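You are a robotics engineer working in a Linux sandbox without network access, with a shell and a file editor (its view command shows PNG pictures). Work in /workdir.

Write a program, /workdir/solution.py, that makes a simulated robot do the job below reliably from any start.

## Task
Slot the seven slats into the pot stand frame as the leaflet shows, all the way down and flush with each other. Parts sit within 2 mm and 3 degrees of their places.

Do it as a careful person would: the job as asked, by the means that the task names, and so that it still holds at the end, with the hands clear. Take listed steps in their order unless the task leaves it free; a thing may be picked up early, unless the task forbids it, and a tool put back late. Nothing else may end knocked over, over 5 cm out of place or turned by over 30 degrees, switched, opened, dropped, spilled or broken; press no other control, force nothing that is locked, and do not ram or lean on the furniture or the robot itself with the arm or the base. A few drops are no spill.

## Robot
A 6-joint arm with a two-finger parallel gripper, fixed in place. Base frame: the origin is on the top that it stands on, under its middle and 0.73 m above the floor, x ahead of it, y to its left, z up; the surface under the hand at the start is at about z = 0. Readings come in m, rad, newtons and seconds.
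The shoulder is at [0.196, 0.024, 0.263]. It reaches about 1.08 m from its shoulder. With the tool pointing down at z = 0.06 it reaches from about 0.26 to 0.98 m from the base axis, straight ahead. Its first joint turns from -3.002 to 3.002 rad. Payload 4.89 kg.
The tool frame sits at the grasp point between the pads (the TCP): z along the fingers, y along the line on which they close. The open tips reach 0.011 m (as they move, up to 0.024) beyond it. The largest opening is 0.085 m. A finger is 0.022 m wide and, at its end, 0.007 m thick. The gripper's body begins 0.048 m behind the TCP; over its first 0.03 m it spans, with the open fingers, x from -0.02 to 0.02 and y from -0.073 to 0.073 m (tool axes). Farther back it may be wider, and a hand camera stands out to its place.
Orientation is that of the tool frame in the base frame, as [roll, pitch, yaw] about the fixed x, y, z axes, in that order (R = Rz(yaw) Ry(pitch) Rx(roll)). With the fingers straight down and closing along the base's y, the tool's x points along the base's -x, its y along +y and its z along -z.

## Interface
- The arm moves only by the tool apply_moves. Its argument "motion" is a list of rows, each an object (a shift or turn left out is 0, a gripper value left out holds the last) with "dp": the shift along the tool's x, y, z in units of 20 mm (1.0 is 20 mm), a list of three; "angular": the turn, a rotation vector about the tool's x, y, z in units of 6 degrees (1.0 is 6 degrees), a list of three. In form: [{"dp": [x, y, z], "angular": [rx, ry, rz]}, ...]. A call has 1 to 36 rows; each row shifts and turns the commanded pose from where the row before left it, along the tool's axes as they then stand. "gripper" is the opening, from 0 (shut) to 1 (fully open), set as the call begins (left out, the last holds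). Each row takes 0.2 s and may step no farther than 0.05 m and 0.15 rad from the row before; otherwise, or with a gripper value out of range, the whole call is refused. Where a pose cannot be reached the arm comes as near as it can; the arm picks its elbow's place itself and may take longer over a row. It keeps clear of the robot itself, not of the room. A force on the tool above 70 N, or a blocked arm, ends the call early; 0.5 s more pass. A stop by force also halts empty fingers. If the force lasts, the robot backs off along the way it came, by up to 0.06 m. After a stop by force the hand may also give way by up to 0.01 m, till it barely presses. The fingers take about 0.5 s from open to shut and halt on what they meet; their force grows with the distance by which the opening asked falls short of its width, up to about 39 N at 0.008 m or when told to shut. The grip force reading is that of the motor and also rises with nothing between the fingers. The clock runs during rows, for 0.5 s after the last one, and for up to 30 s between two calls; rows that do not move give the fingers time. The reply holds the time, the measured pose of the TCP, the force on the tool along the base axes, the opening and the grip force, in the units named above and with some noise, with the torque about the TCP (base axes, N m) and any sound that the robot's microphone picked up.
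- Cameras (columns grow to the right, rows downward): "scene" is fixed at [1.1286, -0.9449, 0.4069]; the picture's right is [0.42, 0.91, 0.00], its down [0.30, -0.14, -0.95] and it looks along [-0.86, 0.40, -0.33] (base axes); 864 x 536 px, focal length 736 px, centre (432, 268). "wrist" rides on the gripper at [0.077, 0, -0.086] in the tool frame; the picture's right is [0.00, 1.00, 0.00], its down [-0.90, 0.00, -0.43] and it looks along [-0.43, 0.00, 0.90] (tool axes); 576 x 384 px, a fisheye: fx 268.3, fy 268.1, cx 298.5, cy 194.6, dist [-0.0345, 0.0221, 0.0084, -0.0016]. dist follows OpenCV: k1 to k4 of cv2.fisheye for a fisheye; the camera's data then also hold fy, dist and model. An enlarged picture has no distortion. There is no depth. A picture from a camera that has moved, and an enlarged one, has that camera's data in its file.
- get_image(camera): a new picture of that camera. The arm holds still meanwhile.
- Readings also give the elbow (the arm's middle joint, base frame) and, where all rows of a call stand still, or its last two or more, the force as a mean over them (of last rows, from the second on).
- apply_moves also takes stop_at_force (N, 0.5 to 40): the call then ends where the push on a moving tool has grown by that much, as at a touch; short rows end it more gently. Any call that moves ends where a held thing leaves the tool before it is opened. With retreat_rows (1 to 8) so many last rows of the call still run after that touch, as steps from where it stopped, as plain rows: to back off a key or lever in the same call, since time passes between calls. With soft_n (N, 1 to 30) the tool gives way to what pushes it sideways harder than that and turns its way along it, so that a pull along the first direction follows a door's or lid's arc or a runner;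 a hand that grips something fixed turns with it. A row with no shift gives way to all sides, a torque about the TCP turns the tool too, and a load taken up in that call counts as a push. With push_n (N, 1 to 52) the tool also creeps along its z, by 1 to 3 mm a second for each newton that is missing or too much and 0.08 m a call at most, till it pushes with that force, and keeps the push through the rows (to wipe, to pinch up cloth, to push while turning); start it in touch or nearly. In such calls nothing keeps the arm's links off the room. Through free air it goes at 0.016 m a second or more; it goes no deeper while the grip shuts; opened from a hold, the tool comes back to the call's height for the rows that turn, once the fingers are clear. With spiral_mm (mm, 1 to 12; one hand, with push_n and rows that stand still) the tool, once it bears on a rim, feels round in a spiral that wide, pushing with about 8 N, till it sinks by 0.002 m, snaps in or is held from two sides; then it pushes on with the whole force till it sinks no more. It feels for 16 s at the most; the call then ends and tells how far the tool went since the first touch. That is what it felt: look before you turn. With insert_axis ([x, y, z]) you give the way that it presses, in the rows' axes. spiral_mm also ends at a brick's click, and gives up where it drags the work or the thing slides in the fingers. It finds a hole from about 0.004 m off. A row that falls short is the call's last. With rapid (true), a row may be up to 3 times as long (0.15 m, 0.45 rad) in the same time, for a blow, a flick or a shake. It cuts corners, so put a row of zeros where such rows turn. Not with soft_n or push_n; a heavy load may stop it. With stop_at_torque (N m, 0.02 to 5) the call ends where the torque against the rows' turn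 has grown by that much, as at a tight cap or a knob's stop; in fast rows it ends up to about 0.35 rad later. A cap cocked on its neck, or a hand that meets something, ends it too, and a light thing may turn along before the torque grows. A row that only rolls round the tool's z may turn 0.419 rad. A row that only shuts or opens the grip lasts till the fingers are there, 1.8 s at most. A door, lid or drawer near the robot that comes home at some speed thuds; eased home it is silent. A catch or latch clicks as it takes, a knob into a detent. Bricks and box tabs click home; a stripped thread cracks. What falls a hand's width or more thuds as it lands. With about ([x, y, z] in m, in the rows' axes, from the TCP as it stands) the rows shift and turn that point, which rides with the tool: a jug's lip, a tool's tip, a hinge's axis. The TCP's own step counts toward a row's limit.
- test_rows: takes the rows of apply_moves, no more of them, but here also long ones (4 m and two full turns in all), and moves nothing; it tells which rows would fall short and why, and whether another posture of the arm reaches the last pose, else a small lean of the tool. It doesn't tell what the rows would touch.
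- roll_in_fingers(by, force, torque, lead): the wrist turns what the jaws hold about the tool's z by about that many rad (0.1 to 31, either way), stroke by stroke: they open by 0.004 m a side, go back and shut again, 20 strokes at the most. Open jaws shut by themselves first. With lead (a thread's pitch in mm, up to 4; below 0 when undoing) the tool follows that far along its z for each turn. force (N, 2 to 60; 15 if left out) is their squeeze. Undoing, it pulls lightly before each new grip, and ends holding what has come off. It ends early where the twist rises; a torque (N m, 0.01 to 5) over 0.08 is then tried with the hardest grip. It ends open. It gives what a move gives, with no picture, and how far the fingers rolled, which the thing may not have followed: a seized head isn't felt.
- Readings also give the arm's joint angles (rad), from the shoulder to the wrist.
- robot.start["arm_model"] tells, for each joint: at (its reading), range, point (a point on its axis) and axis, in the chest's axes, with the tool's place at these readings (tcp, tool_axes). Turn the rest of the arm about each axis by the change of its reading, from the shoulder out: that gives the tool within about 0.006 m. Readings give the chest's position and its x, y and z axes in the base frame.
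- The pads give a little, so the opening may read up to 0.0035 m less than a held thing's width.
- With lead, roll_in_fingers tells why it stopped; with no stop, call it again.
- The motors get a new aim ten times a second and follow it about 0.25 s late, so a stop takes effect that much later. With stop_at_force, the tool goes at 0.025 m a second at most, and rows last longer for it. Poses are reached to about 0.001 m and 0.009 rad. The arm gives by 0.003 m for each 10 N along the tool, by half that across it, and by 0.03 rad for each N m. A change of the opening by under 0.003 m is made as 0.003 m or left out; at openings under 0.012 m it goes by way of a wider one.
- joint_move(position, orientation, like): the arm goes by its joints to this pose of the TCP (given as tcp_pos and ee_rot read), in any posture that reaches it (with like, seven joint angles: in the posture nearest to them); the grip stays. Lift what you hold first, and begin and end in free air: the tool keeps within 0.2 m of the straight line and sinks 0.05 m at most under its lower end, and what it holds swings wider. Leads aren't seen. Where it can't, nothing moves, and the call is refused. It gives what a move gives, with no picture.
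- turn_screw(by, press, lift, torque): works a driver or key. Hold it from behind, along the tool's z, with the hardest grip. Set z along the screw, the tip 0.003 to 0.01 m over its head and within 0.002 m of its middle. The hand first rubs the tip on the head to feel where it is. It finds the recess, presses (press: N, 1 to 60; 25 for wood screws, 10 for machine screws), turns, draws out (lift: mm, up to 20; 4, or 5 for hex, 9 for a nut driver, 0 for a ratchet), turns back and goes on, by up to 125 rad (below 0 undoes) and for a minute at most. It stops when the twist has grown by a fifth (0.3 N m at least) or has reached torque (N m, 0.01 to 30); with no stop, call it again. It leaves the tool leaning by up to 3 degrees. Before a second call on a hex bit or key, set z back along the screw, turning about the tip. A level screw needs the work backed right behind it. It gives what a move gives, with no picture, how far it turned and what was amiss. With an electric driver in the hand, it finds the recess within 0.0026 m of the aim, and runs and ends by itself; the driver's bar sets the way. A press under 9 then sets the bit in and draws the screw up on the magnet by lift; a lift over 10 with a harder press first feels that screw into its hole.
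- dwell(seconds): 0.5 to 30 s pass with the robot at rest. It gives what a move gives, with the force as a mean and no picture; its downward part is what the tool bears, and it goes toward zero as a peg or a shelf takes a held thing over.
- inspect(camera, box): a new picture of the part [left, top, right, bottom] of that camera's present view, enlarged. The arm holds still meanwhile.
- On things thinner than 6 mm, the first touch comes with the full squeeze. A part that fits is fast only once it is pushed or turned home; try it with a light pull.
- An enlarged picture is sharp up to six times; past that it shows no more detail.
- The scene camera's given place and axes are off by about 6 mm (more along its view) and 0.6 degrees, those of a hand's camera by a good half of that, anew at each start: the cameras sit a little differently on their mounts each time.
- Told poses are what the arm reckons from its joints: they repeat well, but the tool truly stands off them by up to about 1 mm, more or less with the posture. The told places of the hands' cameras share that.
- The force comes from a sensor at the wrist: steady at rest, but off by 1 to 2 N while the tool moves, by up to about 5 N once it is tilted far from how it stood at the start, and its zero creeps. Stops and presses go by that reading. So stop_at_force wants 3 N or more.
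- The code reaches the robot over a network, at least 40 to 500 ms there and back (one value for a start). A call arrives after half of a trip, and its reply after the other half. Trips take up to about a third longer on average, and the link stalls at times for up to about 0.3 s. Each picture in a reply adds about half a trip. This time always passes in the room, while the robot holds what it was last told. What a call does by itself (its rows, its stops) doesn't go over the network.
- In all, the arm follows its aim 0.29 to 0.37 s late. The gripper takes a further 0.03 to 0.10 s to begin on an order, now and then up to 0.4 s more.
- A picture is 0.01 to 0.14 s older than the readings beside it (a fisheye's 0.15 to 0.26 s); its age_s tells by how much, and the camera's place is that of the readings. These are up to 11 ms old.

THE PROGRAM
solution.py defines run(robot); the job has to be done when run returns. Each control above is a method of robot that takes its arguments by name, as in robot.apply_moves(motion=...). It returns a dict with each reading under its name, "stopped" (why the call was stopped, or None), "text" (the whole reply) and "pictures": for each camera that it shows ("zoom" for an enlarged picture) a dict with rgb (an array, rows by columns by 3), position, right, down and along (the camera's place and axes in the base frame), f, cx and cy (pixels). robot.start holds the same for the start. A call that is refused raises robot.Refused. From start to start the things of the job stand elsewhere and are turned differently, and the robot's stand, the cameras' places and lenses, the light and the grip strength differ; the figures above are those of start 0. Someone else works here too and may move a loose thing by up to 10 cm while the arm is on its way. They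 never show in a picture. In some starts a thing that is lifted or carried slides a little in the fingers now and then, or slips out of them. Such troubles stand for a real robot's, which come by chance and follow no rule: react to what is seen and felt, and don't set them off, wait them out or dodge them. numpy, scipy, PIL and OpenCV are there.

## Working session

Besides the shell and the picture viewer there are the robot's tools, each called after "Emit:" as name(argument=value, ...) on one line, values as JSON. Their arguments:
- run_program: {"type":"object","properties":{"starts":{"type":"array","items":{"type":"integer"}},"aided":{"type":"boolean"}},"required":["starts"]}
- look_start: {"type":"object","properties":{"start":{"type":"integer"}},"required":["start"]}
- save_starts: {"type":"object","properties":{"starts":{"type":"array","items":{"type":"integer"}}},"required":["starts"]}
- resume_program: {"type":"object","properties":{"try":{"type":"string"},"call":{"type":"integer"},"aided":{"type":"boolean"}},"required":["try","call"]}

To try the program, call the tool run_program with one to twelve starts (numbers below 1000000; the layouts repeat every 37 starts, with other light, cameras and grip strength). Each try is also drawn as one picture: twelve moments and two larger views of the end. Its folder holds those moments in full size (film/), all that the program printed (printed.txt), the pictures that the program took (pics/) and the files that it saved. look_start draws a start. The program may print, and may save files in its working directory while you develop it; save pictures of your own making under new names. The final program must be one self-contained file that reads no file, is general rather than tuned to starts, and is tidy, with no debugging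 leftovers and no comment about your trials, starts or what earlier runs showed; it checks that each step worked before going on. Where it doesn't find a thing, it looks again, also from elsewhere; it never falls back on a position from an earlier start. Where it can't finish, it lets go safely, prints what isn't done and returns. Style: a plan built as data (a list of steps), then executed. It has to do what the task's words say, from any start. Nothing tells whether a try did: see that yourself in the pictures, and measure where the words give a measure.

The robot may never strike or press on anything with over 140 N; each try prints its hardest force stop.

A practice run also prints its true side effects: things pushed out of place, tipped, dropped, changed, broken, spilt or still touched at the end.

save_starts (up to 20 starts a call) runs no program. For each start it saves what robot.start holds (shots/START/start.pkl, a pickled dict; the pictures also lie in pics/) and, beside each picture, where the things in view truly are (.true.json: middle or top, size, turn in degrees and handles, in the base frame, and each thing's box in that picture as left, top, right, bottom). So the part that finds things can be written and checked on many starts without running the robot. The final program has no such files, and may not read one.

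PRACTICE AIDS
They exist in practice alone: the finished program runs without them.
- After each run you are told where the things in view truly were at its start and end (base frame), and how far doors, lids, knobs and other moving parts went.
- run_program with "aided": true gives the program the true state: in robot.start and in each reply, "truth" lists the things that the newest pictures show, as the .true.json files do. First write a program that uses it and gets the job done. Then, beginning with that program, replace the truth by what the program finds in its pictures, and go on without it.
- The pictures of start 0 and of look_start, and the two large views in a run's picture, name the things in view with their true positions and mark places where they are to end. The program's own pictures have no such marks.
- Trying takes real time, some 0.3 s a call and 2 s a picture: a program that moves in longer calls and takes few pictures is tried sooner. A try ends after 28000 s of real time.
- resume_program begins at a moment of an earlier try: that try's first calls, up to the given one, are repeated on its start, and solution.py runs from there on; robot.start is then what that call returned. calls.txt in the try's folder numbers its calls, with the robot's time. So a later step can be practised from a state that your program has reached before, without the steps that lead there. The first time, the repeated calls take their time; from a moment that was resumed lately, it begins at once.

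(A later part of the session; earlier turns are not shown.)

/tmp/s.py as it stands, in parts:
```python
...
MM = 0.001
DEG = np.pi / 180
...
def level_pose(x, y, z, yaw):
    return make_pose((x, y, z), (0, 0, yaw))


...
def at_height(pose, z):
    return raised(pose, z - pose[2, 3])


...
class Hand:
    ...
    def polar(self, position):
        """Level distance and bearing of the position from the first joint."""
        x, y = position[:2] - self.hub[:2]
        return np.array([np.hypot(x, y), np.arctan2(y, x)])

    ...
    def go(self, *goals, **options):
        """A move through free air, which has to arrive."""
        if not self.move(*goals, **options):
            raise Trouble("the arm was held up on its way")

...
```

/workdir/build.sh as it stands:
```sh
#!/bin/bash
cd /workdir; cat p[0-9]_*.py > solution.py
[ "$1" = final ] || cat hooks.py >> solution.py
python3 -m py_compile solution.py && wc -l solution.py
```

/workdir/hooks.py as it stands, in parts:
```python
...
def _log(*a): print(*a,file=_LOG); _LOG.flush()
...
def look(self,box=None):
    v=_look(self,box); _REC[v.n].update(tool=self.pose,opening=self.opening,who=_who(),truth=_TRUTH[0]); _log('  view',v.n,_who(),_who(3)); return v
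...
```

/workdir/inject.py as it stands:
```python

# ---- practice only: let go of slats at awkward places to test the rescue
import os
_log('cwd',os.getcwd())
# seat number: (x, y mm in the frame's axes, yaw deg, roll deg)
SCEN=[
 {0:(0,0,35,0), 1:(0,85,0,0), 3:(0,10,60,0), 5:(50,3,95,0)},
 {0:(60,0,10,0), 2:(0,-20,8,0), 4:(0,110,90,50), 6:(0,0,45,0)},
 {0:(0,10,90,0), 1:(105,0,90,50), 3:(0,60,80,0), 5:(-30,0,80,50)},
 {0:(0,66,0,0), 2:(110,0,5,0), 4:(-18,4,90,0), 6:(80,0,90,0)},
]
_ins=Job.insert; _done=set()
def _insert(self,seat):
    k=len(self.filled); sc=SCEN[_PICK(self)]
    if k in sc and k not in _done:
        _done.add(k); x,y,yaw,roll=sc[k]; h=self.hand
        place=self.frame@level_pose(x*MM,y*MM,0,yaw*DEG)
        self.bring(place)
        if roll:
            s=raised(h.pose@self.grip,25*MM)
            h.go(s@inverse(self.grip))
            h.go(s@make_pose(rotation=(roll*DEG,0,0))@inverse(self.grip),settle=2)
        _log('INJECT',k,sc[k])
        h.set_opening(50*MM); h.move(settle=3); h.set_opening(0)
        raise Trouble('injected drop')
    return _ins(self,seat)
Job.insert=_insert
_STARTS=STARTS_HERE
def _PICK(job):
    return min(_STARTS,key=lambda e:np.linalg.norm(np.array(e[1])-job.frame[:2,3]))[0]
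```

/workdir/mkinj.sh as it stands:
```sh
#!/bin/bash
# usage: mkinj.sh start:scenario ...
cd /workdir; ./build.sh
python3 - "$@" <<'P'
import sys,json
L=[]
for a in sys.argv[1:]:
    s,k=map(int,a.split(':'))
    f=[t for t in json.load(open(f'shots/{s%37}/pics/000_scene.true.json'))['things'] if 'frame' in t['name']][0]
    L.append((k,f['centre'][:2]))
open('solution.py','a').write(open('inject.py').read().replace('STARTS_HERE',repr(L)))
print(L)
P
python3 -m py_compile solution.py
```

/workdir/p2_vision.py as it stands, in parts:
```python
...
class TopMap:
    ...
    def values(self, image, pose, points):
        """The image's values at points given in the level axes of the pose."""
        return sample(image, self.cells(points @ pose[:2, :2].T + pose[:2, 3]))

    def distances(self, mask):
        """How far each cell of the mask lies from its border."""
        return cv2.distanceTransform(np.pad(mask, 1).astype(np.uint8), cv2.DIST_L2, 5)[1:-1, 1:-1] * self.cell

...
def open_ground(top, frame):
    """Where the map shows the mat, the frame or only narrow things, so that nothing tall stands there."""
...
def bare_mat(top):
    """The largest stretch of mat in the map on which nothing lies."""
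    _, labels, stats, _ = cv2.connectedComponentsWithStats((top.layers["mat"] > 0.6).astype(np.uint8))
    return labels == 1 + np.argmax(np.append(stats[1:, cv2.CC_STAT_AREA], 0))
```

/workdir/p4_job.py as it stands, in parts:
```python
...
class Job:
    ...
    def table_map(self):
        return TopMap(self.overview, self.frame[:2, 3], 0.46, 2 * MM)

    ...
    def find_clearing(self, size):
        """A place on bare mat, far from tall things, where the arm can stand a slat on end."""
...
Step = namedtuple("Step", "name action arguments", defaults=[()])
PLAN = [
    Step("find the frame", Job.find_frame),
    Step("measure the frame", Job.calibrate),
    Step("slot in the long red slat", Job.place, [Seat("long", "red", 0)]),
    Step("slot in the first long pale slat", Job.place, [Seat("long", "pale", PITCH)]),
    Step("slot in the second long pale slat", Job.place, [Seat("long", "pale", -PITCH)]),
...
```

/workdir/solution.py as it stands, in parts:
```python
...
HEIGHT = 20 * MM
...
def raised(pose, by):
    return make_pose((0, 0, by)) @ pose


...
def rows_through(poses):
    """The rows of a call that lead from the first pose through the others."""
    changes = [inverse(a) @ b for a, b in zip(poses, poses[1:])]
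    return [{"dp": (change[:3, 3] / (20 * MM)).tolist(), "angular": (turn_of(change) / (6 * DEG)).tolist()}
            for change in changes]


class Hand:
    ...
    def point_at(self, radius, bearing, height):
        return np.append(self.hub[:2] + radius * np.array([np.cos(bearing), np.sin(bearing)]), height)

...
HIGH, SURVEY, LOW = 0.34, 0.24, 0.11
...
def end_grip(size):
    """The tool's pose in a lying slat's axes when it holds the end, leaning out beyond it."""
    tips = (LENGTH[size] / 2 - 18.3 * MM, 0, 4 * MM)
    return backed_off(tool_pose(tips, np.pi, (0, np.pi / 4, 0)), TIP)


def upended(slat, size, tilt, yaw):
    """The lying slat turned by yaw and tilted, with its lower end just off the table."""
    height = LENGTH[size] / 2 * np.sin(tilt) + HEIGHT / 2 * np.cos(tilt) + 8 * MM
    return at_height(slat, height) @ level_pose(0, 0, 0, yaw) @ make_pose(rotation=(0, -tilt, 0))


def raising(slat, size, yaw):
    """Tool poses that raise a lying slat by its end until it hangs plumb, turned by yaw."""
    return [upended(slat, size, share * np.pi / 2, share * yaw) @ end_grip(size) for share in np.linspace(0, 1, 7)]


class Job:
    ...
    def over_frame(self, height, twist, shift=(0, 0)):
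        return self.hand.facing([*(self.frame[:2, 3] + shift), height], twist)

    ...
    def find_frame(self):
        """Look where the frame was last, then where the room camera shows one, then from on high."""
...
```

View /workdir/viz/a.png

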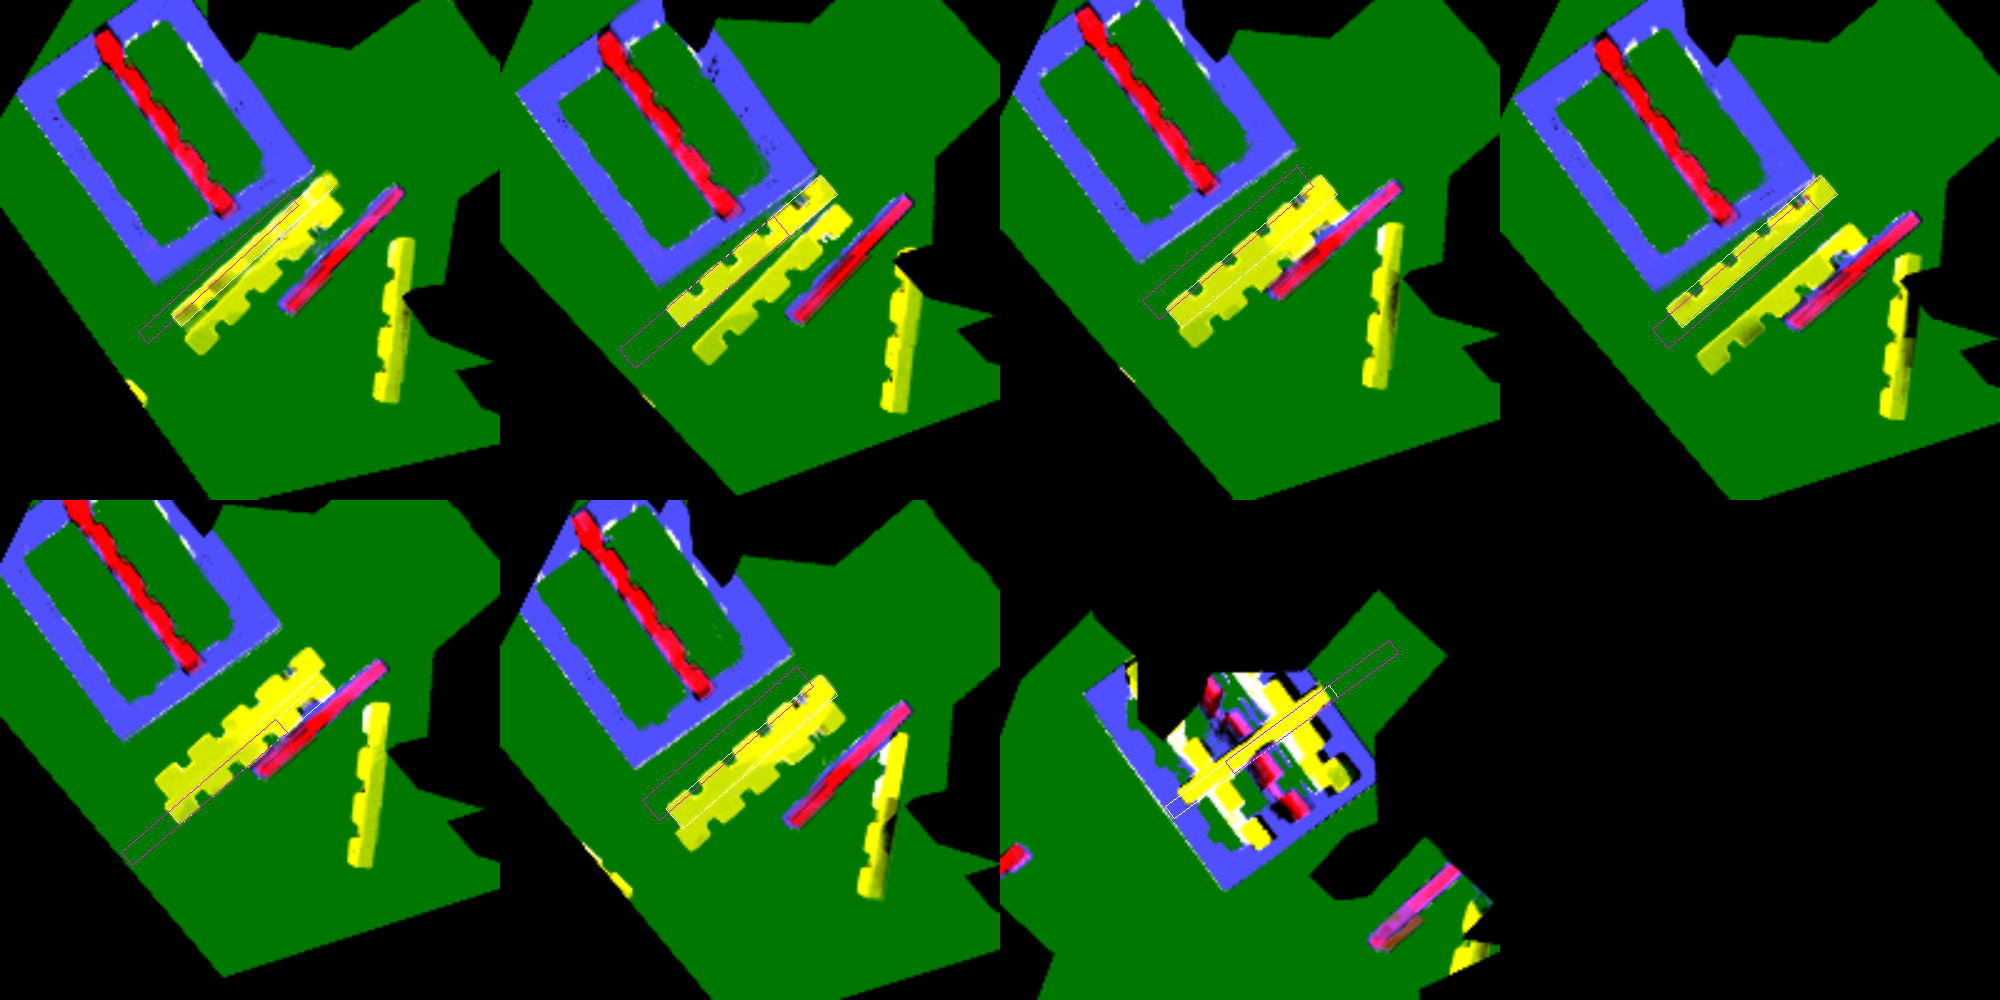

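```bash
cd /workdir && python3 - <<'E'
s=open('inject.py').read()
s=s.replace(''' {0:(0,66,0,0), 2:(110,0,5,0), 4:(-18,4,90,0), 6:(80,0,90,0)},
''',''' {0:(0,66,0,0), 2:(110,0,5,0), 4:(-18,4,90,0), 6:(80,0,90,0)},
 {0:('s',0,0,50,0), 1:('s',10,14,0,0), 3:('s',30,0,20,0), 5:('s',0,0,0,0)},
 {0:(0,45,0,50), 1:(0,-50,3,0), 3:(0,0,90,0), 4:(-70,0,20,0), 6:(0,0,0,0)},
''')
s=s.replace('''x,y,yaw,roll=sc[k]; h=self.hand
        place=self.frame@level_pose(x*MM,y*MM,0,yaw*DEG)
''','''x,y,yaw,roll=sc[k][-4:]; h=self.hand
        base=self.frame
        if sc[k][0]=='s':
            h.go(at_height(h.aim,0.2),settle=2); h.look()
            L=[t for t in _TRUTH[0] if 'slat' in t['name'] and abs(t['centre'][2]-0.01)<0.002]
            t=min(L,key=lambda t:np.linalg.norm(np.array(t['centre'][:2])-self.frame[:2,3])); base=level_pose(*t['centre'],t['yaw']*DEG)
        place=base@level_pose(x*MM,y*MM,0,yaw*DEG)
''')
s+='''
_cal=Job.calibrate
def _calib(self):
    _cal(self)
    for size in ('long','short'):
        try:
            p=self.find_clearing(size); top=self.table_map()
            _log('CLEARING',size,self.hand.polar(p[:3,3]),top.values(top.distances(bare_mat(top)),p,np.linspace((-.08,0),(.09,0),12)).min(),top.values(top.distances(open_ground(top,self.frame)),p,np.linspace((-.05,0),(.18,0),12)).min())
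        except Trouble as e: _log('CLEARING',e)
PLAN[1]=Step('measure the frame',_calib)
'''
open('inject.py','w').write(s)
E
./mkinj.sh 28:2 30:4 31:5 32:4 35:5
```

```text
1428 solution.py
[(2, [0.223, -0.725]), (4, [0.252, -0.721]), (5, [0.268, -0.756]), (4, [0.273, -0.739]), (5, [0.261, -0.7])]
```

Emit:
run_program(starts=[28,30,31,32,35], aided=true)

```text
start 28: the program ran to its end; ended at 1056 s after 436 calls; force stops 0; side effects: none; picture: runs/021_start28/film.png
truly, at the start (base frame, m): pot stand frame middle [0.223, -0.725, 0.01], turned 50.0 degrees; long pale slat middle [0.359, -0.831, 0.01], turned -121.0 degrees; long red slat middle [0.336, -0.782, 0.01], turned -135.0 degrees; long pale slat middle [0.325, -0.629, 0.01], turned -40.0 degrees; short red slat middle [0.046, -0.602, 0.01], turned -42.0 degrees; short pale slat middle [0.196, -0.553, 0.01], turned -137.0 degrees; short pale slat middle [0.441, -0.576, 0.01], turned -84.0 degrees; short red slat middle [0.398, -0.632, 0.01], turned -46.0 degrees; blue network plug middle [0.075, -0.326, 0.007], turned -135.0 degrees
truly, at the end (base frame, m): pot stand frame middle [0.223, -0.726, 0.01], turned 49.0 degrees; long pale slat middle [0.196, -0.703, 0.018], turned -131.0 degrees; long red slat middle [0.223, -0.727, 0.018], turned -131.0 degrees; long pale slat middle [0.25, -0.75, 0.018], turned -131.0 degrees; short red slat middle [0.258, -0.686, 0.018], turned -41.0 degrees; short pale slat middle [0.235, -0.713, 0.018], turned -41.0 degrees; short pale slat middle [0.211, -0.74, 0.018], turned -40.0 degrees; short red slat middle [0.188, -0.768, 0.018], turned -41.0 degrees; pot stand leaflet middle [0.041, -0.867, 0.133], turned 135.0 degrees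; yellow network plug middle [-0.007, -0.422, 0.007], turned -135.0 degrees
slot in the long red slat: injected drop
slot in the first long pale slat: injected drop
slot in the first short pale slat: injected drop
slot in the first short red slat: injected drop
All seven slats are in the frame, pressed home and flush.

start 30: the program ran to its end; ended at 801 s after 385 calls; force stops 0; side effects: none; picture: runs/021_start30/film.png
truly, at the start (base frame, m): pot stand frame middle [0.252, -0.721, 0.01], turned 122.0 degrees; long pale slat middle [0.424, -0.895, 0.01], turned -135.0 degrees; long red slat middle [0.336, -0.835, 0.01], turned -138.0 degrees; long pale slat middle [0.493, -0.776, 0.01], turned -65.0 degrees; short red slat middle [0.27, -0.449, 0.01], turned -57.0 degrees; short pale slat middle [0.159, -0.573, 0.01], turned -96.0 degrees; short pale slat middle [0.067, -0.648, 0.01], turned -15.0 degrees; short red slat middle [0.367, -0.583, 0.01], turned 159.0 degrees; blue network plug middle [0.11, -0.362, 0.007], turned -135.0 degrees
truly, at the end (base frame, m): pot stand frame middle [0.253, -0.722, 0.01], turned 122.0 degrees; long pale slat middle [0.222, -0.741, 0.018], turned -58.0 degrees; long red slat middle [0.252, -0.722, 0.018], turned -58.0 degrees; long pale slat middle [0.283, -0.703, 0.018], turned -58.0 degrees; short red slat middle [0.224, -0.676, 0.018], turned -149.0 degrees; short pale slat middle [0.243, -0.707, 0.018], turned -148.0 degrees; short pale slat middle [0.262, -0.737, 0.018], turned -148.0 degrees; short red slat middle [0.281, -0.768, 0.018], turned 32.0 degrees; pot stand leaflet middle [0.058, -0.892, 0.133], turned 134.0 degrees; yellow network plug middle [0.028, -0.458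, 0.007], turned -135.0 degrees
slot in the long red slat: injected drop
slot in the first long pale slat: the arm was held up on its way
slot in the first short pale slat: injected drop
slot in the first short red slat: injected drop
All seven slats are in the frame, pressed home and flush.

start 31: the program ran to its end; ended at 1194 s after 470 calls; force stops 0; side effects: none; picture: runs/021_start31/film.png
truly, at the start (base frame, m): pot stand frame middle [0.268, -0.756, 0.01], turned 159.0 degrees; long pale slat middle [0.49, -0.8, 0.01], turned -128.0 degrees; long red slat middle [0.437, -0.61, 0.01], turned -124.0 degrees; long pale slat middle [0.54, -0.832, 0.01], turned 42.0 degrees; short red slat middle [0.166, -0.514, 0.01], turned 143.0 degrees; short pale slat middle [0.508, -0.648, 0.01], turned 26.0 degrees; short pale slat middle [0.275, -0.57, 0.01], turned -45.0 degrees; short red slat middle [0.373, -0.505, 0.01], turned 121.0 degrees; blue network plug middle [0.145, -0.397, 0.007], turned -135.0 degrees; yellow network plug middle [0.063, -0.493, 0.007], turned -135.0 degrees
truly, at the end (base frame, m): pot stand frame middle [0.268, -0.756, 0.01], turned 159.0 degrees; long pale slat middle [0.255, -0.789, 0.018], turned -21.0 degrees; long red slat middle [0.268, -0.756, 0.018], turned -21.0 degrees; long pale slat middle [0.281, -0.722, 0.018], turned 159.0 degrees; short red slat middle [0.268, -0.756, 0.038], turned 158.0 degrees; short pale slat middle [0.285, -0.762, 0.018], turned -111.0 degrees; short pale slat middle [0.251, -0.749, 0.018], turned -111.0 degrees; short red slat middle [0.217, -0.736, 0.018], turned 69.0 degrees; pot stand leaflet middle [0.094, -0.916, 0.133], turned 133.0 degrees
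truly, parts that move: safe three key slides from 0 (shut) to 2 (open) mm: -0 at the start, -0 to -0 on the way, -0 at the end; safe two key slides from 0 (shut) to 2 (open) mm: -0 at the start, -0 to -0 on the way, -0 at the end
slot in the long red slat: injected drop
slot in the long red slat: the arm was held up on its way
slot in the first long pale slat: injected drop
slot in the first short pale slat: injected drop
slot in the second short pale slat: injected drop
slot in the second short red slat: injected drop
slot in the second short red slat: no such slat was found
slot in the second short red slat: no such slat was found
slot in the second short red slat: no such slat was found
slot in the second short red slat: no such slat was found
slot in the second short red slat: no such slat was found
Not done: slot in the second short red slat; check the finished stand

start 32: the program ran to its end; ended at 819 s after 378 calls; force stops 0; side effects: none; picture: runs/021_start32/film.png
truly, at the start (base frame, m): pot stand frame middle [0.273, -0.739, 0.01], turned -40.0 degrees; long pale slat middle [0.425, -0.91, 0.01], turned 52.0 degrees; long red slat middle [0.419, -0.723, 0.01], turned 141.0 degrees; long pale slat middle [0.586, -0.795, 0.01], turned 37.0 degrees; short red slat middle [0.268, -0.527, 0.01], turned -55.0 degrees; short pale slat middle [0.437, -0.548, 0.01], turned 132.0 degrees; short pale slat middle [0.155, -0.588, 0.01], turned -102.0 degrees; short red slat middle [0.392, -0.626, 0.01], turned -43.0 degrees; blue network plug middle [0.181, -0.432, 0.007], turned -135.0 degrees; yellow network plug middle [0.099, -0.529, 0.007], turned -135.0 degrees; black round plug middle [0.075, -0.387, 0.007], turned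 -135.0 degrees; white usb plug middle [0.017, -0.388, 0.007], turned -135.0 degrees
truly, at the end (base frame, m): pot stand frame middle [0.273, -0.74, 0.01], turned -40.0 degrees; long pale slat middle [0.296, -0.713, 0.018], turned 140.0 degrees; long red slat middle [0.273, -0.741, 0.018], turned 140.0 degrees; long pale slat middle [0.25, -0.768, 0.018], turned 141.0 degrees; short red slat middle [0.315, -0.775, 0.018], turned -130.0 degrees; short pale slat middle [0.259, -0.729, 0.018], turned 50.0 degrees; short pale slat middle [0.287, -0.752, 0.018], turned -130.0 degrees; short red slat middle [0.231, -0.706, 0.018], turned -130.0 degrees; pot stand leaflet middle [0.144, -0.972, 0.133], turned 137.0 degrees; yellow network plug middle [0.099, -0.529, 0.007], turned -135.0 degrees; blue network plug middle [0.181, -0.432, 0.007], turned -135.0 degrees
slot in the long red slat: injected drop
slot in the first long pale slat: the arm was held up on its way
slot in the first long pale slat: the slat slipped out of the fingers
slot in the first short pale slat: injected drop
slot in the first short red slat: injected drop
All seven slats are in the frame, pressed home and flush.

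start 35: the program ran to its end; ended at 1228 s after 511 calls; force stops 0; side effects: none; picture: runs/021_start35/film.png
truly, at the start (base frame, m): pot stand frame middle [0.261, -0.7, 0.01], turned 61.0 degrees; long pale slat middle [0.393, -0.777, 0.01], turned -153.0 degrees; long red slat middle [0.375, -0.536, 0.01], turned 151.0 degrees; long pale slat middle [0.427, -0.854, 0.01], turned -118.0 degrees; short red slat middle [0.13, -0.566, 0.01], turned -130.0 degrees; short pale slat middle [0.121, -0.639, 0.01], turned -137.0 degrees; short pale slat middle [0.19, -0.448, 0.01], turned 113.0 degrees; short red slat middle [0.084, -0.509, 0.01], turned 24.0 degrees
truly, at the end (base frame, m): pot stand frame middle [0.261, -0.7, 0.01], turned 61.0 degrees; long pale slat middle [0.23, -0.683, 0.018], turned -119.0 degrees; long red slat middle [0.262, -0.7, 0.018], turned 61.0 degrees; long pale slat middle [0.293, -0.718, 0.018], turned -119.0 degrees; short red slat middle [0.265, -0.7, 0.038], turned -119.0 degrees; short pale slat middle [0.27, -0.685, 0.018], turned -29.0 degrees; short pale slat middle [0.253, -0.716, 0.018], turned 151.0 degrees; short red slat middle [0.288, -0.653, 0.018], turned 151.0 degrees; pot stand leaflet middle [0.114, -0.928, 0.133], turned 134.0 degrees
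slot in the long red slat: injected drop
slot in the first long pale slat: injected drop
slot in the second long pale slat: the slat is no longer where it was
slot in the first short pale slat: injected drop
slot in the first short pale slat: the fingers missed the slat
slot in the second short pale slat: injected drop
slot in the second short red slat: injected drop
slot in the second short red slat: no such slat was found
slot in the second short red slat: no such slat was found
slot in the second short red slat: no such slat was found
slot in the second short red slat: no such slat was found
slot in the second short red slat: no such slat was found
Not done: slot in the second short red slat; check the finished stand
```

```bash
cd /workdir && grep -H CLEARING runs/021_*/log.txt; for s in 30 31 32; do echo "== $s"; grep -B7 "held up" runs/021_start$s/log.txt | cut -c1-260; done; echo == 35; grep -B22 "no longer where\|missed" runs/021_start35/log.txt | grep -v "places\|lambda" | cut -c1-220
```

```text
runs/021_start28/log.txt:CLEARING long [ 0.5  -1.11] 0.061483823 0.1375
runs/021_start28/log.txt:CLEARING short [ 0.5  -1.11] 0.061483823 0.1375
runs/021_start30/log.txt:CLEARING long [ 0.54 -1.  ] 0.050099913 0.111302964
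runs/021_start30/log.txt:CLEARING short [ 0.54 -1.  ] 0.050099913 0.111302964
runs/021_start31/log.txt:CLEARING long [ 0.5  -1.16] 0.04282645 0.124125004
runs/021_start31/log.txt:CLEARING short [ 0.5  -1.16] 0.04282645 0.124125004
runs/021_start32/log.txt:CLEARING long [ 0.5  -1.08] 0.048369676 0.11787501
runs/021_start32/log.txt:CLEARING short [ 0.5  -1.08] 0.048369676 0.11787501
runs/021_start35/log.txt:CLEARING long [ 0.48 -1.01] 0.047498837 0.11023919
runs/021_start35/log.txt:CLEARING short [ 0.48 -1.01] 0.047498837 0.11023919
== 30
  view 25 pick g
    fit pick long pale sup 0.91 [1. 1. 1. 1.] n 191 at [ 423.48 -895.56    9.27    0.      0.     44.86] chg [-0.87 -0.11 -0.73  0.    0.    0.06]
  #91 183.4 pick z=31.7 lean=10 err [ 0.08  0.05  0.18  0.18 -0.11  0.12] F [-0.8, -0.1, -0.4] M [-0.01, -0.12, 0.04] w 22.4  
  #92 184.4 close_on z=32.4 lean=10 err  F [-1.2, 0.2, 0.6] M [0.01, -0.18, 0.03] w 12.3  
  #93 185.8 rise z=71.5 lean=10 err [-0.05 -0.26  0.35  0.24 -0.11  0.12] F [-0.6, 0.5, -1.3] M [-0.1, -0.11, 0.01] w 12.3  
= -> pick True
  #94 187.3 _insert z=156.6 lean=10 err [ 3.99 -9.32 42.28 -0.16 -0.16  0.11] F [-0.6, 0.2, -1.0] M [-0.05, -0.11, 0.02] w 12.3 NOT-THERE ['out of reach, approached as far as the arm can: row 4 (row 4: joint 3 at its end (1 is at ']
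>> slot in the first long pale slat: the arm was held up on its way
== 31
  #71 146.4 turn_over z=44.9 lean=45 err [-0.23  0.77 -0.28  0.18 -0.19 -0.27] F [0.5, 1.1, 2.6] M [-0.35, -0.21, 0.07] w 34.1  
  #72 149.0 turn_over z=26.8 lean=45 err [-0.7   0.32 -0.13  0.12  0.01  0.11] F [0.1, 0.8, 2.4] M [-0.29, -0.24, 0.02] w 34.1  
  #73 150.2 close_on z=26.8 lean=45 err  F [0.3, 0.1, 3.1] M [-0.22, -0.23, 0.0] w 20.0  
  #74 156.8 turn_over z=170.0 lean=45 err [-0.37 -0.92  0.21 -0.14  0.02 -0.05] F [-1.5, -3.5, 0.3] M [0.4, -0.02, 0.36] w 20.0  
  #75 158.8 lower z=161.6 lean=45 err [-100.56   -1.22  -99.93   -0.14   -0.09   -0.05] F [-1.8, -3.7, 1.1] M [0.43, -0.08, 0.38] w 20.0 NOT-THERE 
  #76 160.0 release z=161.6 lean=45 err  F [-2.2, -3.9, 0.8] M [0.45, -0.07, 0.41] w 44.9  
  #77 161.6 turn_over z=161.5 lean=45 err [-11.05 -18.72  11.19 -52.77   0.22 -52.57] F [-1.1, -3.8, 0.5] M [0.43, 0.02, 0.41] w 44.9 NOT-THERE ['out of reach, approached as far as the arm can: row 4 (row 4: the arm would meet the robot']
>> slot in the long red slat: the arm was held up on its way
== 32
  view 25 pick g
    fit pick long pale sup 0.93 [1.   1.   0.97 1.  ] n 202 at [ 587.12 -794.63   10.38    0.      0.     36.88] chg [-0.02 -0.4   0.38  0.    0.   -0.01]
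  #93 188.8 pick z=32.6 lean=7 err [ 0.92 -1.22 -0.82 -0.24  0.45 -0.35] F [0.4, -0.1, 0.1] M [0.0, 0.05, 0.0] w 22.4  
  #94 189.9 close_on z=33.3 lean=7 err  F [0.4, 0.2, 2.4] M [-0.04, 0.08, 0.0] w 12.0  
  #95 191.2 rise z=72.7 lean=7 err [ 1.02 -1.01 -0.89  0.22  0.24 -0.08] F [0.3, -0.3, -0.6] M [0.03, 0.05, -0.01] w 12.0  
= -> pick True
  #96 192.7 _insert z=149.2 lean=7 err [ 1.04 -9.46 50.02 -0.3   0.13 -0.1 ] F [0.5, -0.4, -0.8] M [0.05, 0.06, 0.01] w 12.0 NOT-THERE ['out of reach, approached as far as the arm can: row 4 (row 4: joint 3 at its end (1 is at ']
>> slot in the first long pale slat: the arm was held up on its way
== 35
= look_closely Seat(size='long', colour='pale', offset=-0.036000000000000004) [ 429.86 -853.37   10.      0.      0.     60.  ] False 
  #183 393.3 rise z=109.4 lean=0 err [ 0.21 -0.23  0.6  -0.02  0.11 -0.26] F [0.8, -0.3, -0.6] M [0.02, 0.1, 0.02] w 84.9  
  #184 396.4 travel z=109.7 lean=0 err [ 0.59  0.08  0.3  -0.03  0.   -0.1 ] F [0.4, -0.4, -0.5] M [0.04, 0.06, 0.02] w 84.9  
  view 43 look_along look_closely
    fit fit_loose_slat long pale sup 0.93 [1.   1.   0.96 1.  ] n 148 at [ 428.01 -853.29   10.31    0.      0.     61.81] chg [ 2.88 -0.82  0.31  0.    0.    1.81]
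    fit fit_loose_slat long pale sup 0.60 [0.17 0.   0.92 0.28] n 120 at [ 430.35 -857.94    6.42   90.      0.     61.77] chg [0.02 0.42 5.17 0.   1.77 0.  ]
    fit fit_loose_slat long pale sup 0.74 [1.   1.   0.87 0.85] n 152 at [ 427.88 -853.24   10.37  180.      0.     61.8 ] chg [ 2.86  0.68 -0.37  0.    0.   -1.8 ]
    fit fit_loose_slat long pale sup 0.49 [0.   1.   0.75 0.  ] n 109 at [ 426.55 -852.53    5.89  -90.      0.     61.82] chg [ 2.8   0.11  0.83  0.   -1.82 -0.  ]
= -> look_closely [ 428.01 -853.29   10.      0.      0.     61.81]
= grasp_points Seat(size='long', colour='pale', offset=-0.036000000000000004) [ 428.01 -853.29   10.      0.      0.     61.81] 
= -> grasp_points [  0. -36.  36. -71.  71.]
= pick Seat(size='long', colour='pale', offset=-0.036000000000000004) [ 428.01 -853.29   10.      0.      0.     61.81] 0.0 
  #186 401.9 pick z=56.8 lean=2 err [ 1.08  0.06  0.45  0.15 -0.24 -0.22] F [0.5, -0.7, -0.9] M [0.08, 0.08, 0.02] w 21.3  
      TRUE long pale slat [376, -802, 10] -118.0 0 [0.0, 0.02]
  view 44 pick g
    fit pick long pale sup 0.00 [0. 0. 0. 0.] n 0 at [ 428.01 -853.29   10.      0.      0.     61.81] chg [0. 0. 0. 0. 0. 0.]
>> slot in the second long pale slat: the slat is no longer where it was
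--
    fit fit_loose_slat short pale sup 0.59 [0.25 1.   0.29 0.86] n 126 at [ 264.09 -699.15   16.36   -2.03    0.04  152.3 ] chg [ 1.86  0.25 -7.64 -2.03  0.04  4.3 ]
    fit fit_loose_slat short pale sup 0.71 [0.5  0.94 0.87 0.68] n 167 at [ 263.66 -695.39   36.84   90.24   -0.41  152.36] chg [ 4.21 16.84  2.71  0.27  4.36  0.41]
    fit fit_loose_slat short pale sup 0.60 [0.25 1.   0.83 0.51] n 125 at [ 264.09 -699.06   16.82  178.29    0.03  152.31] chg [ 1.9  -0.17  7.18 -1.71 -0.03 -4.31]
    fit fit_loose_slat short pale sup 0.64 [0.15 0.93 0.81 0.54] n 154 at [ 265.65 -694.73   23.41  -83.08   -0.04  152.24] chg [ 2.87 -3.41 -4.32  6.93 -4.24 -0.04]
= -> look_closely [ 263.67 -695.39   36.87   90.15   -0.41  152.35]
= grasp_points Seat(size='short', colour='pale', offset=0.018000000000000002) [ 263.67 -695.39   36.87   90.15   -0.41  152.35] 
= -> grasp_points [-18.  18. -53.  53.]
= pick Seat(size='short', colour='pale', offset=0.018000000000000002) [ 263.67 -695.39   36.87   90.15   -0.41  152.35] -0.018000000000000002 
  #250 535.5 pick z=83.0 lean=0 err [ 0.04 -0.77  1.04 -0.03  0.   -0.34] F [0.9, -1.1, 0.4] M [0.17, 0.13, 0.02] w 29.1  
  view 61 pick g
    fit pick short pale sup 0.84 [0.71 1.   0.78 0.9 ] n 120 at [ 264.62 -694.73   34.93   90.15   -0.41  152.4 ] chg [-0.55 -1.93  1.04 -0.    0.05  0.  ]
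  #252 537.7 pick z=59.4 lean=0 err [-0.74 -0.03  0.67  0.06  0.   -0.11] F [1.0, -0.7, 0.0] M [0.1, 0.15, 0.03] w 29.1  
  #253 538.8 close_on z=65.4 lean=0 err  F [0.1, -0.7, 10.7] M [0.07, 0.17, 0.04] w 0.0  
  #254 540.3 close_on z=65.4 lean=0 err  F [1.0, -0.4, -0.9] M [0.06, 0.15, 0.0] w 9.9  
>> slot in the first short pale slat: the fingers missed the slat
```

```bash
cd /workdir && for s in 28 30 31 32 35; do echo "=== $s"; grep -v "^  #[0-9]* [0-9]\|^    fit\|^    places\|^  view\|^  test\|= grasp_points" runs/021_start$s/log.txt | sed "s/Seat(size=//; s/colour=//; s/offset=//; s/000000000[0-9]*//g; s/  */ /g" | cut -c1-110 | awk '/INJECT|SLIP/{p=1} p{print} /= insert/{p=0}' | grep -v "^= look_closely\|^= pick\|find_cl\|-> turn\|injected\|= insert\|-> drag" | head -62; done
```

```text
=== 28
INJECT 0 (0, 10, 90, 0)
 TRUE long red slat [227, -705, 26] -41.0 90 [0.02, 0.032]
= -> look_closely [ 226.38 -704.35 27.66 87.03 0.02 138.92]
= -> grasp_points [ 0. -36. 36. 71. -71.]
= -> pick True
 TRUE long red slat [285, -447, 6] -63.0 90 [0.0, 0.012]
= -> look_closely [ 284.4 -446.77 7.34 86.06 0.33 116.62]
= turn_over 'long', 'red', 0) [ 284.4 -446.77 7.34 86.06 0.33 116.62] 
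 TRUE long red slat [284, -445, 10] -64.0 0 [0.0, 0.02]
= -> look_closely [ 283.17 -444.69 10. 0. 0. 116.31]
= -> grasp_points [ 0. -36. 36. -71. 71.]
= -> pick True
INJECT 1 (105, 0, 90, 50)
 TRUE long pale slat [291, -643, 6] -41.0 90 [0.0, 0.012]
 TRUE long pale slat [327, -626, 10] -42.0 0 [0.0, 0.02]
= -> look_closely [ 290.13 -643.68 6.35 -89.5 -0.02 139.12]
= -> grasp_points [ 0. -36. 36. -71. 71.]
= -> pick False
= -> pick False
= -> pick False
= drag_clear 'long', 'pale', 0.036) [ 290.13 -643.68 6.35 -89.5 -0.02 139.12] 
 slide [ 341.3 -688.6 35.9 179.91 0.11 139.4 ] [-1.7, 1.4, 4.6] None
 TRUE pot stand frame [223, -726, 10] 49.0 0 [0.0, 0.02]
 TRUE long pale slat [341, -688, 6] -41.0 90 [0.0, 0.012]
 TRUE long red slat [223, -726, 18] -131.0 0 [0.008, 0.028]
= -> look_closely [ 340.97 -688.2 6.13 -88.31 0.15 139.02]
= -> grasp_points [-36. -71. 0. 36. 71.]
= -> pick True
 TRUE long pale slat [285, -447, 6] -63.0 90 [0.0, 0.012]
= -> look_closely [ 285.2 -447.53 5.48 -90.73 0.14 116.95]
= turn_over 'long', 'pale', 0.036) [ 285.2 -447.53 5.48 -90.73 0.14 116.95] 
 TRUE long pale slat [287, -447, 10] -63.0 0 [0.0, 0.02]
= -> look_closely [ 285.95 -447.34 10. 0. 0. 117.2 ]
= -> grasp_points [ 0. -36. 36. -71. 71.]
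= -> pick True
INJECT 3 (0, 60, 80, 0)
 TRUE short pale slat [168, -682, 32] -52.0 13 [0.008, 0.055]
= -> look_closely [ 167.11 -682.07 30.38 -1.67 12.53 127.72]
= -> grasp_points [ 0. -18. 18. -53. 53.]
= -> pick True
 TRUE short pale slat [277, -473, 10] -81.0 0 [0.0, 0.02]
= -> look_closely [ 276.59 -472.78 10. 0. 0. 99.24]
= -> grasp_points [ 0. -18. 18. -53. 53.]
= -> pick True
INJECT 5 (-30, 0, 80, 50)
 TRUE short red slat [235, -763, 34] -24.0 90 [0.028, 0.04]
 TRUE short pale slat [211, -740, 18] -40.0 0 [0.008, 0.028]
= -> look_closely [ 234.39 -763.23 33.72 88.35 0.19 156.4 ]
= -> grasp_points [-18. 18. -53. 53.]
= -> pick True
 TRUE short red slat [278, -473, 6] -81.0 90 [0.0, 0.012]
= -> look_closely [ 277.48 -473.46 5.27 87.71 0.21 99.3 ]
= turn_over 'short', 'red', 0.054) [ 277.48 -473.46 5.27 87.71 0.21 99.3 ] 
 TRUE short red slat [278, -473, 10] -81.0 0 [0.0, 0.02]
= -> look_closely [ 277.76 -472.85 10. 0. 0. 99.43]
= -> grasp_points [ 0. -18. 18. -53. 53.]
= -> pick True
=== 30
INJECT 0 ('s', 0, 0, 50, 0)
 TRUE long red slat [147, -571, 28] -42.0 16 [0.0, 0.057]
= -> look_closely [ 146.92 -570.59 28.35 -9.62 13. 138.09]
= -> grasp_points [ 0. -36. 36. -71. 71.]
= -> pick True
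 TRUE long red slat [354, -452, 10] -57.0 0 [0.0, 0.02]
= -> look_closely [ 353.23 -452.33 10. 0. 0. 123.04]
= -> grasp_points [ 0. -36. 36. -71. 71.]
= -> pick True
INJECT 3 ('s', 30, 0, 20, 0)
 TRUE short pale slat [331, -533, 6] 13.0 90 [0.0, 0.012]
= -> look_closely [ 331.16 -533.03 6.07 -91.03 0.06 12.86]
= -> grasp_points [ 18. -53. 53. -18.]
= -> pick True
 TRUE short pale slat [180, -527, 6] -107.0 90 [0.0, 0.012]
= -> look_closely [ 179.61 -527.49 5.46 89.87 0.17 73.12]
= turn_over 'short', 'pale', 0.018) [ 179.61 -527.49 5.46 89.87 0.17 73.12] 
 TRUE short pale slat [179, -527, 10] -107.0 0 [0.0, 0.02]
= -> look_closely [ 178.96 -527.39 10. 0. 0. 73.01]
= -> grasp_points [ 0. -18. 18. -53. 53.]
= -> pick True
INJECT 5 ('s', 0, 0, 0, 0)
 TRUE short red slat [364, -584, 30] -22.0 0 [0.02, 0.04]
 TRUE short red slat [366, -582, 10] 159.0 0 [0.0, 0.02]
= -> look_closely [ 364.33 -583.54 22.16 97.77 -0.11 158.25]
= -> grasp_points [-18. 18. -53. 53.]
= -> pick True
 TRUE short red slat [223, -473, 10] -101.0 0 [0.0, 0.02]
 TRUE short red slat [366, -584, 10] 159.0 0 [0.0, 0.02]
= -> look_closely [ 222.59 -472.92 10. 0. 0. 79.11]
= -> grasp_points [ 0. -18. 18. -53. 53.]
= -> pick True
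=== 31
INJECT 0 (0, 45, 0, 50)
 TRUE long red slat [255, -783, 26] -22.0 90 [0.02, 0.032]
= -> look_closely [ 254.93 -782.49 28.74 85.63 0.04 157.63]
= -> grasp_points [ 0. -36. 36. -71. 71.]
= -> pick True
 TRUE long red slat [258, -459, 6] -52.0 90 [0.0, 0.012]
= -> look_closely [ 257.64 -458.46 6.76 85.76 0.14 128.42]
= turn_over 'long', 'red', 0) [ 257.64 -458.46 6.76 85.76 0.14 128.42] 
>> slot in the long red slat: the arm was held up on its way
 TRUE long red slat [372, -577, 10] -76.0 0 [0.0, 0.02]
= -> look_closely None
= -> look_closely [ 372.37 -576.3 10. 0. 0. 104.11]
= -> grasp_points [ 0. -36. 36. -71. 71.]
= -> pick True
INJECT 1 (0, -50, 3, 0)
 TRUE long pale slat [287, -709, 30] -19.0 0 [0.02, 0.04]
= -> look_closely [ 286.88 -708.53 29.69 -0.27 0.23 160.77]
= -> grasp_points [ 0. -36. 36. -71. 71.]
= -> pick True
 TRUE long pale slat [264, -459, 10] -52.0 0 [0.0, 0.02]
= -> look_closely [ 263.65 -458.65 10. 0. 0. 127.72]
= -> grasp_points [ 0. -36. 36. -71. 71.]
= -> pick True
INJECT 3 (0, 0, 90, 0)
 TRUE long red slat [268, -756, 18] -21.0 0 [0.008, 0.028]
 TRUE short pale slat [267, -755, 30] -110.0 0 [0.02, 0.04]
= -> look_closely [ 266.23 -755.74 28.67 0.12 0.15 70.32]
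= -> grasp_points [ 0. -18. 18. -53. 53.]
= -> pick True
 TRUE short pale slat [293, -533, 10] -67.0 0 [0.0, 0.02]
= -> look_closely [ 292.5 -532.85 10. 0. 0. 112.9 ]
= -> grasp_points [ 0. -18. 18. -53. 53.]
= -> pick True
INJECT 4 (-70, 0, 20, 0)
 TRUE short pale slat [334, -779, 38] -1.0 0 [0.028, 0.048]
= -> look_closely [ 333.81 -778.99 38.2 -0.03 0.21 178.66]
= -> grasp_points [ 0. -18. 18. -53. 53.]
= -> pick True
 TRUE short pale slat [292, -531, 10] -67.0 0 [0.0, 0.02]
= -> look_closely [ 292.61 -531.42 10. 0. 0. 113.19]
= -> grasp_points [ 0. -18. 18. -53. 53.]
= -> pick True
INJECT 6 (0, 0, 0, 0)
 TRUE short red slat [268, -756, 38] 158.0 0 [0.028, 0.048]
= -> look_closely None
>> slot in the second short red slat: no such slat was found
= -> look_closely None
>> slot in the second short red slat: no such slat was found
= -> look_closely None
>> slot in the second short red slat: no such slat was found
= -> look_closely None
>> slot in the second short red slat: no such slat was found
= -> look_closely None
>> slot in the second short red slat: no such slat was found
>> Not done: slot in the second short red slat; check the finished stand
=== 32
INJECT 0 ('s', 0, 0, 50, 0)
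 TRUE long red slat [393, -625, 30] -173.0 0 [0.02, 0.04]
= -> look_closely [ 393.06 -625.27 30.47 -0.02 -0.19 7.16]
= -> grasp_points [ 0. -36. 36. -71. 71.]
= -> pick True
 TRUE long red slat [295, -441, 10] 118.0 0 [0.0, 0.02]
= -> look_closely [ 295.47 -441.32 10. 0. 0. 118.34]
= -> grasp_points [ 0. -36. 36. -71. 71.]
= -> pick True
 #99 SLIP lower withdraw [ 583.9 -791.2 44.4 173.49 0.57 36.5 ] stopped in row 13: the force on the tool chang
>> slot in the first long pale slat: the slat slipped out of the fingers
 TRUE long pale slat [586, -796, 10] 37.0 0 [0.0, 0.02]
= -> look_closely [ 586.68 -796.24 10. 0. 0. 36.75]
= -> grasp_points [ 0. -36. 36. -71. 71.]
= -> pick True
INJECT 3 ('s', 30, 0, 20, 0)
 TRUE short pale slat [403, -697, 6] 151.0 90 [0.0, 0.012]
= -> look_closely [ 404.21 -697.81 4.27 92.13 0.29 151.23]
= -> grasp_points [-18. 18. -53. 53.]
= -> pick True
 TRUE short pale slat [331, -467, 6] 135.0 90 [0.0, 0.012]
= -> look_closely [ 331.14 -467.47 5.71 89.97 0.38 135.35]
= turn_over 'short', 'pale', 0.018) [ 331.14 -467.47 5.71 89.97 0.38 135.35] 
 TRUE short pale slat [332, -467, 10] 135.0 0 [0.0, 0.02]
= -> look_closely [ 332.74 -467.77 10. 0. 0. 135.15]
= -> grasp_points [ 0. -18. 18. -53. 53.]
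= -> pick True
INJECT 5 ('s', 0, 0, 0, 0)
 TRUE short red slat [362, -659, 6] -55.0 90 [0.0, 0.012]
= -> look_closely [ 392.86 -627. 10. 0. 0. 136.82]
= -> grasp_points [ 0. -18. 18. -53. 53.]
= -> pick True
=== 35
INJECT 0 (0, 45, 0, 50)
 TRUE long red slat [238, -686, 26] 57.0 90 [0.02, 0.032]
= -> look_closely [ 238.85 -685.33 27.95 88.51 -0.02 57.48]
= -> grasp_points [ 0. -36. 36. -71. 71.]
= -> pick True
 TRUE long red slat [315, -478, 6] 118.0 90 [0.0, 0.012]
= -> look_closely [ 314.81 -476.68 8.84 83.38 -0.51 118.12]
= turn_over 'long', 'red', 0) [ 314.81 -476.68 8.84 83.38 -0.51 118.12] 
 TRUE long red slat [313, -476, 10] 118.0 0 [0.0, 0.02]
= -> look_closely [ 313.49 -475.39 10. 0. 0. 118.48]
= -> grasp_points [ 0. -36. 36. -71. 71.]
= -> pick True
INJECT 1 (0, -50, 3, 0)
 TRUE long pale slat [305, -724, 30] -116.0 0 [0.02, 0.04]
= -> look_closely [ 305.52 -723.49 30.42 0.18 -0.11 63.78]
= -> grasp_points [ 0. -36. 36. -71. 71.]
= -> pick True
 TRUE long pale slat [314, -477, 10] -62.0 0 [0.0, 0.02]
= -> look_closely [ 314.08 -476.27 10. 0. 0. 118.54]
= -> grasp_points [ 0. -36. 36. -71. 71.]
= -> pick True
INJECT 3 (0, 0, 90, 0)
 TRUE long red slat [262, -700, 18] 61.0 0 [0.008, 0.028]
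 TRUE short pale slat [264, -696, 31] -28.0 32 [0.019, 0.043]
= -> look_closely [ 263.67 -695.39 36.87 90.15 -0.41 152.35]
= -> grasp_points [-18. 18. -53. 53.]
>> slot in the first short pale slat: the fingers missed the slat
 TRUE short pale slat [261, -702, 30] -28.0 0 [0.02, 0.04]
= -> look_closely [ 261.31 -701.64 30.37 0.34 -0.08 152.52]
= -> grasp_points [ 0. -18. 18. -53. 53.]
= -> pick True
 TRUE short pale slat [313, -478, 10] -62.0 0 [0.0, 0.02]
= -> look_closely [ 313.38 -478.03 10. 0. 0. 118.17]
= -> grasp_points [ 0. -18. 18. -53. 53.]
= -> pick True
INJECT 4 (-70, 0, 20, 0)
 TRUE short pale slat [229, -762, 38] 82.0 0 [0.028, 0.048]
= -> look_closely [ 229.59 -761.94 38.46 0.02 -0.41 81.65]
= -> grasp_points [ 0. -18. 18. -53. 53.]
= -> pick True
 TRUE short pale slat [263, -458, 10] 130.0 0 [0.0, 0.02]
= -> look_closely [ 263.87 -458.22 10. 0. 0. 129.88]
= -> grasp_points [ 0. -18. 18. -53. 53.]
= -> pick True
INJECT 6 (0, 0, 0, 0)
 TRUE short red slat [265, -700, 38] -119.0 0 [0.028, 0.048]
= -> look_closely None
>> slot in the second short red slat: no such slat was found
= -> look_closely None
>> slot in the second short red slat: no such slat was found
= -> look_closely None
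>> slot in the second short red slat: no such slat was found
= -> look_closely None
>> slot in the second short red slat: no such slat was found
= -> look_closely None
>> slot in the second short red slat: no such slat was found
>> Not done: slot in the second short red slat; check the finished stand
```

```bash
cd /workdir && grep -A4 "held up" runs/021_start32/log.txt | cut -c1-330; grep -B14 "held up" runs/021_start31/log.txt | cut -c1-420 | grep -v "fit \|places" | tail -3; grep -B12 -m1 "= -> find_clearing" runs/021_start31/log.txt | grep "test\|find_cl" | cut -c1-150; grep "= -> find_clearing" runs/021_start31/log.txt
./build.sh; cat >> solution.py <<'E'

def _run(robot):
    job=Job(robot); h=job.hand
    job.find_frame()
    h.go(job.over_frame(LOW,0))
    _log('hub',h.hub)
    b=h.polar(job.frame[:3,3])[1]
    for size in ('long','short'):
      for yaw in (-30,0,30):
        out=[]
        for radius in np.arange(0.46,0.72,0.02):
            place=level_pose(*h.point_at(radius,b,HEIGHT/2),b+yaw*DEG)
            one,other=(raising(place,size,s*np.pi/4) for s in (-1,1))
            arc=[raised(upended(place,size,np.pi/2,a*DEG),-8*MM)@end_grip(size) for a in np.linspace(-45,45,10)]
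            r=[]
            for seq in ([at_height(one[0],LOW),*one,*other[::-1]],[at_height(one[0],LOW),*one,*arc,*other[::-1]]):
                t=robot.r.test_rows(motion=rows_through([h.aim,*seq]))['text']
                r.append('ok' if 'every row' in t else t[t.index('(')+1:][:32])
            _log(size,yaw,round(radius,2),r)
E
```

```text
>> slot in the first long pale slat: the arm was held up on its way
  #97 194.0 travel z=135.2 lean=7 err [ -0.16  -6.58 -61.73  -6.5   -0.15   0.38] F [0.5, 0.1, -0.8] M [-0.02, 0.06, -0.01] w 12.0 NOT-THERE ['out of reach, approached as far as the arm can: row 2 (row 2: joint 3 at its end (1 is at ']
  #99 SLIP lower withdraw [ 583.9  -791.2    44.4   173.49    0.57   36.5 ] stopped in row 13: the force on the tool changed by as much as was asked; the commanded pose now lies on the row's line, as far along as the tool got
>> slot in the first long pale slat: the slat slipped out of the fingers
  #100 206.1 rise z=72.6 lean=7 err [ 0.53 -4.12 37.17 -0.06 -0.11 -0.01] F [0.4, -0.3, -0.5] M [0.04, 0.07, -0.02] w 0.0 NOT-THERE ['stopped in row 3: the held thing left the tool; the commanded pose is now the measured one']
  #76 160.0 release z=161.6 lean=45 err  F [-2.2, -3.9, 0.8] M [0.45, -0.07, 0.41] w 44.9  
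  #77 161.6 turn_over z=161.5 lean=45 err [-11.05 -18.72  11.19 -52.77   0.22 -52.57] F [-1.1, -3.8, 0.5] M [0.43, 0.02, 0.41] w 44.9 NOT-THERE ['out of reach, approached as far as the arm can: row 4 (row 4: the arm would meet the robot']
>> slot in the long red slat: the arm was held up on its way
= find_clearing long 
  test would fall short: row 9, 10 (row 9: the arm would meet the robot's body; short by 0.011 m and 0.576 rad; another posture of the arm reaches the
  test every row is in reach
= -> find_clearing [ 258.26 -459.06   10.      0.      0.    -51.65]
= -> find_clearing [ 258.26 -459.06   10.      0.      0.    -51.65]
= -> find_clearing [ 258.26 -459.06   10.      0.      0.    -51.65]
= -> find_clearing [ 258.15 -459.11   10.      0.      0.    -51.67]
= -> find_clearing [ 257.98 -459.18   10.      0.      0.    -51.69]
= -> find_clearing [ 289.99 -532.5    10.      0.      0.    -66.65]
= -> find_clearing [ 289.91 -532.53   10.      0.      0.    -66.66]
1428 solution.py
```

Emit:
run_program(starts=[31], aided=true)

```text
start 31: the program ran to its end; ended at 38 s after 163 calls; force stops 0; side effects: none; picture: runs/022_start31/film.png
truly, at the start (base frame, m): pot stand frame middle [0.268, -0.756, 0.01], turned 159.0 degrees; long pale slat middle [0.49, -0.8, 0.01], turned -128.0 degrees; long red slat middle [0.437, -0.61, 0.01], turned -124.0 degrees; long pale slat middle [0.54, -0.832, 0.01], turned 42.0 degrees; short red slat middle [0.166, -0.514, 0.01], turned 143.0 degrees; short pale slat middle [0.508, -0.648, 0.01], turned 26.0 degrees; short pale slat middle [0.275, -0.57, 0.01], turned -45.0 degrees; short red slat middle [0.373, -0.505, 0.01], turned 121.0 degrees; blue network plug middle [0.145, -0.397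, 0.007], turned -135.0 degrees; yellow network plug middle [0.063, -0.493, 0.007], turned -135.0 degrees
truly, at the end (base frame, m): pot stand frame middle [0.268, -0.756, 0.01], turned 159.0 degrees; long pale slat middle [0.49, -0.8, 0.01], turned -128.0 degrees; long red slat middle [0.437, -0.61, 0.01], turned -124.0 degrees; long pale slat middle [0.54, -0.832, 0.01], turned 42.0 degrees; short red slat middle [0.166, -0.514, 0.01], turned 143.0 degrees; short pale slat middle [0.508, -0.648, 0.01], turned 26.0 degrees; short pale slat middle [0.275, -0.57, 0.01], turned -45.0 degrees; short red slat middle [0.373, -0.505, 0.01], turned 121.0 degrees; pot stand leaflet middle [0.094, -0.916, 0.133], turned 133.0 degrees; yellow network plug middle [0.063, -0.493, 0.007], turned -135.0 degrees; blue network plug middle [0.145, -0.397, 0.007], turned -135.0 degrees
```

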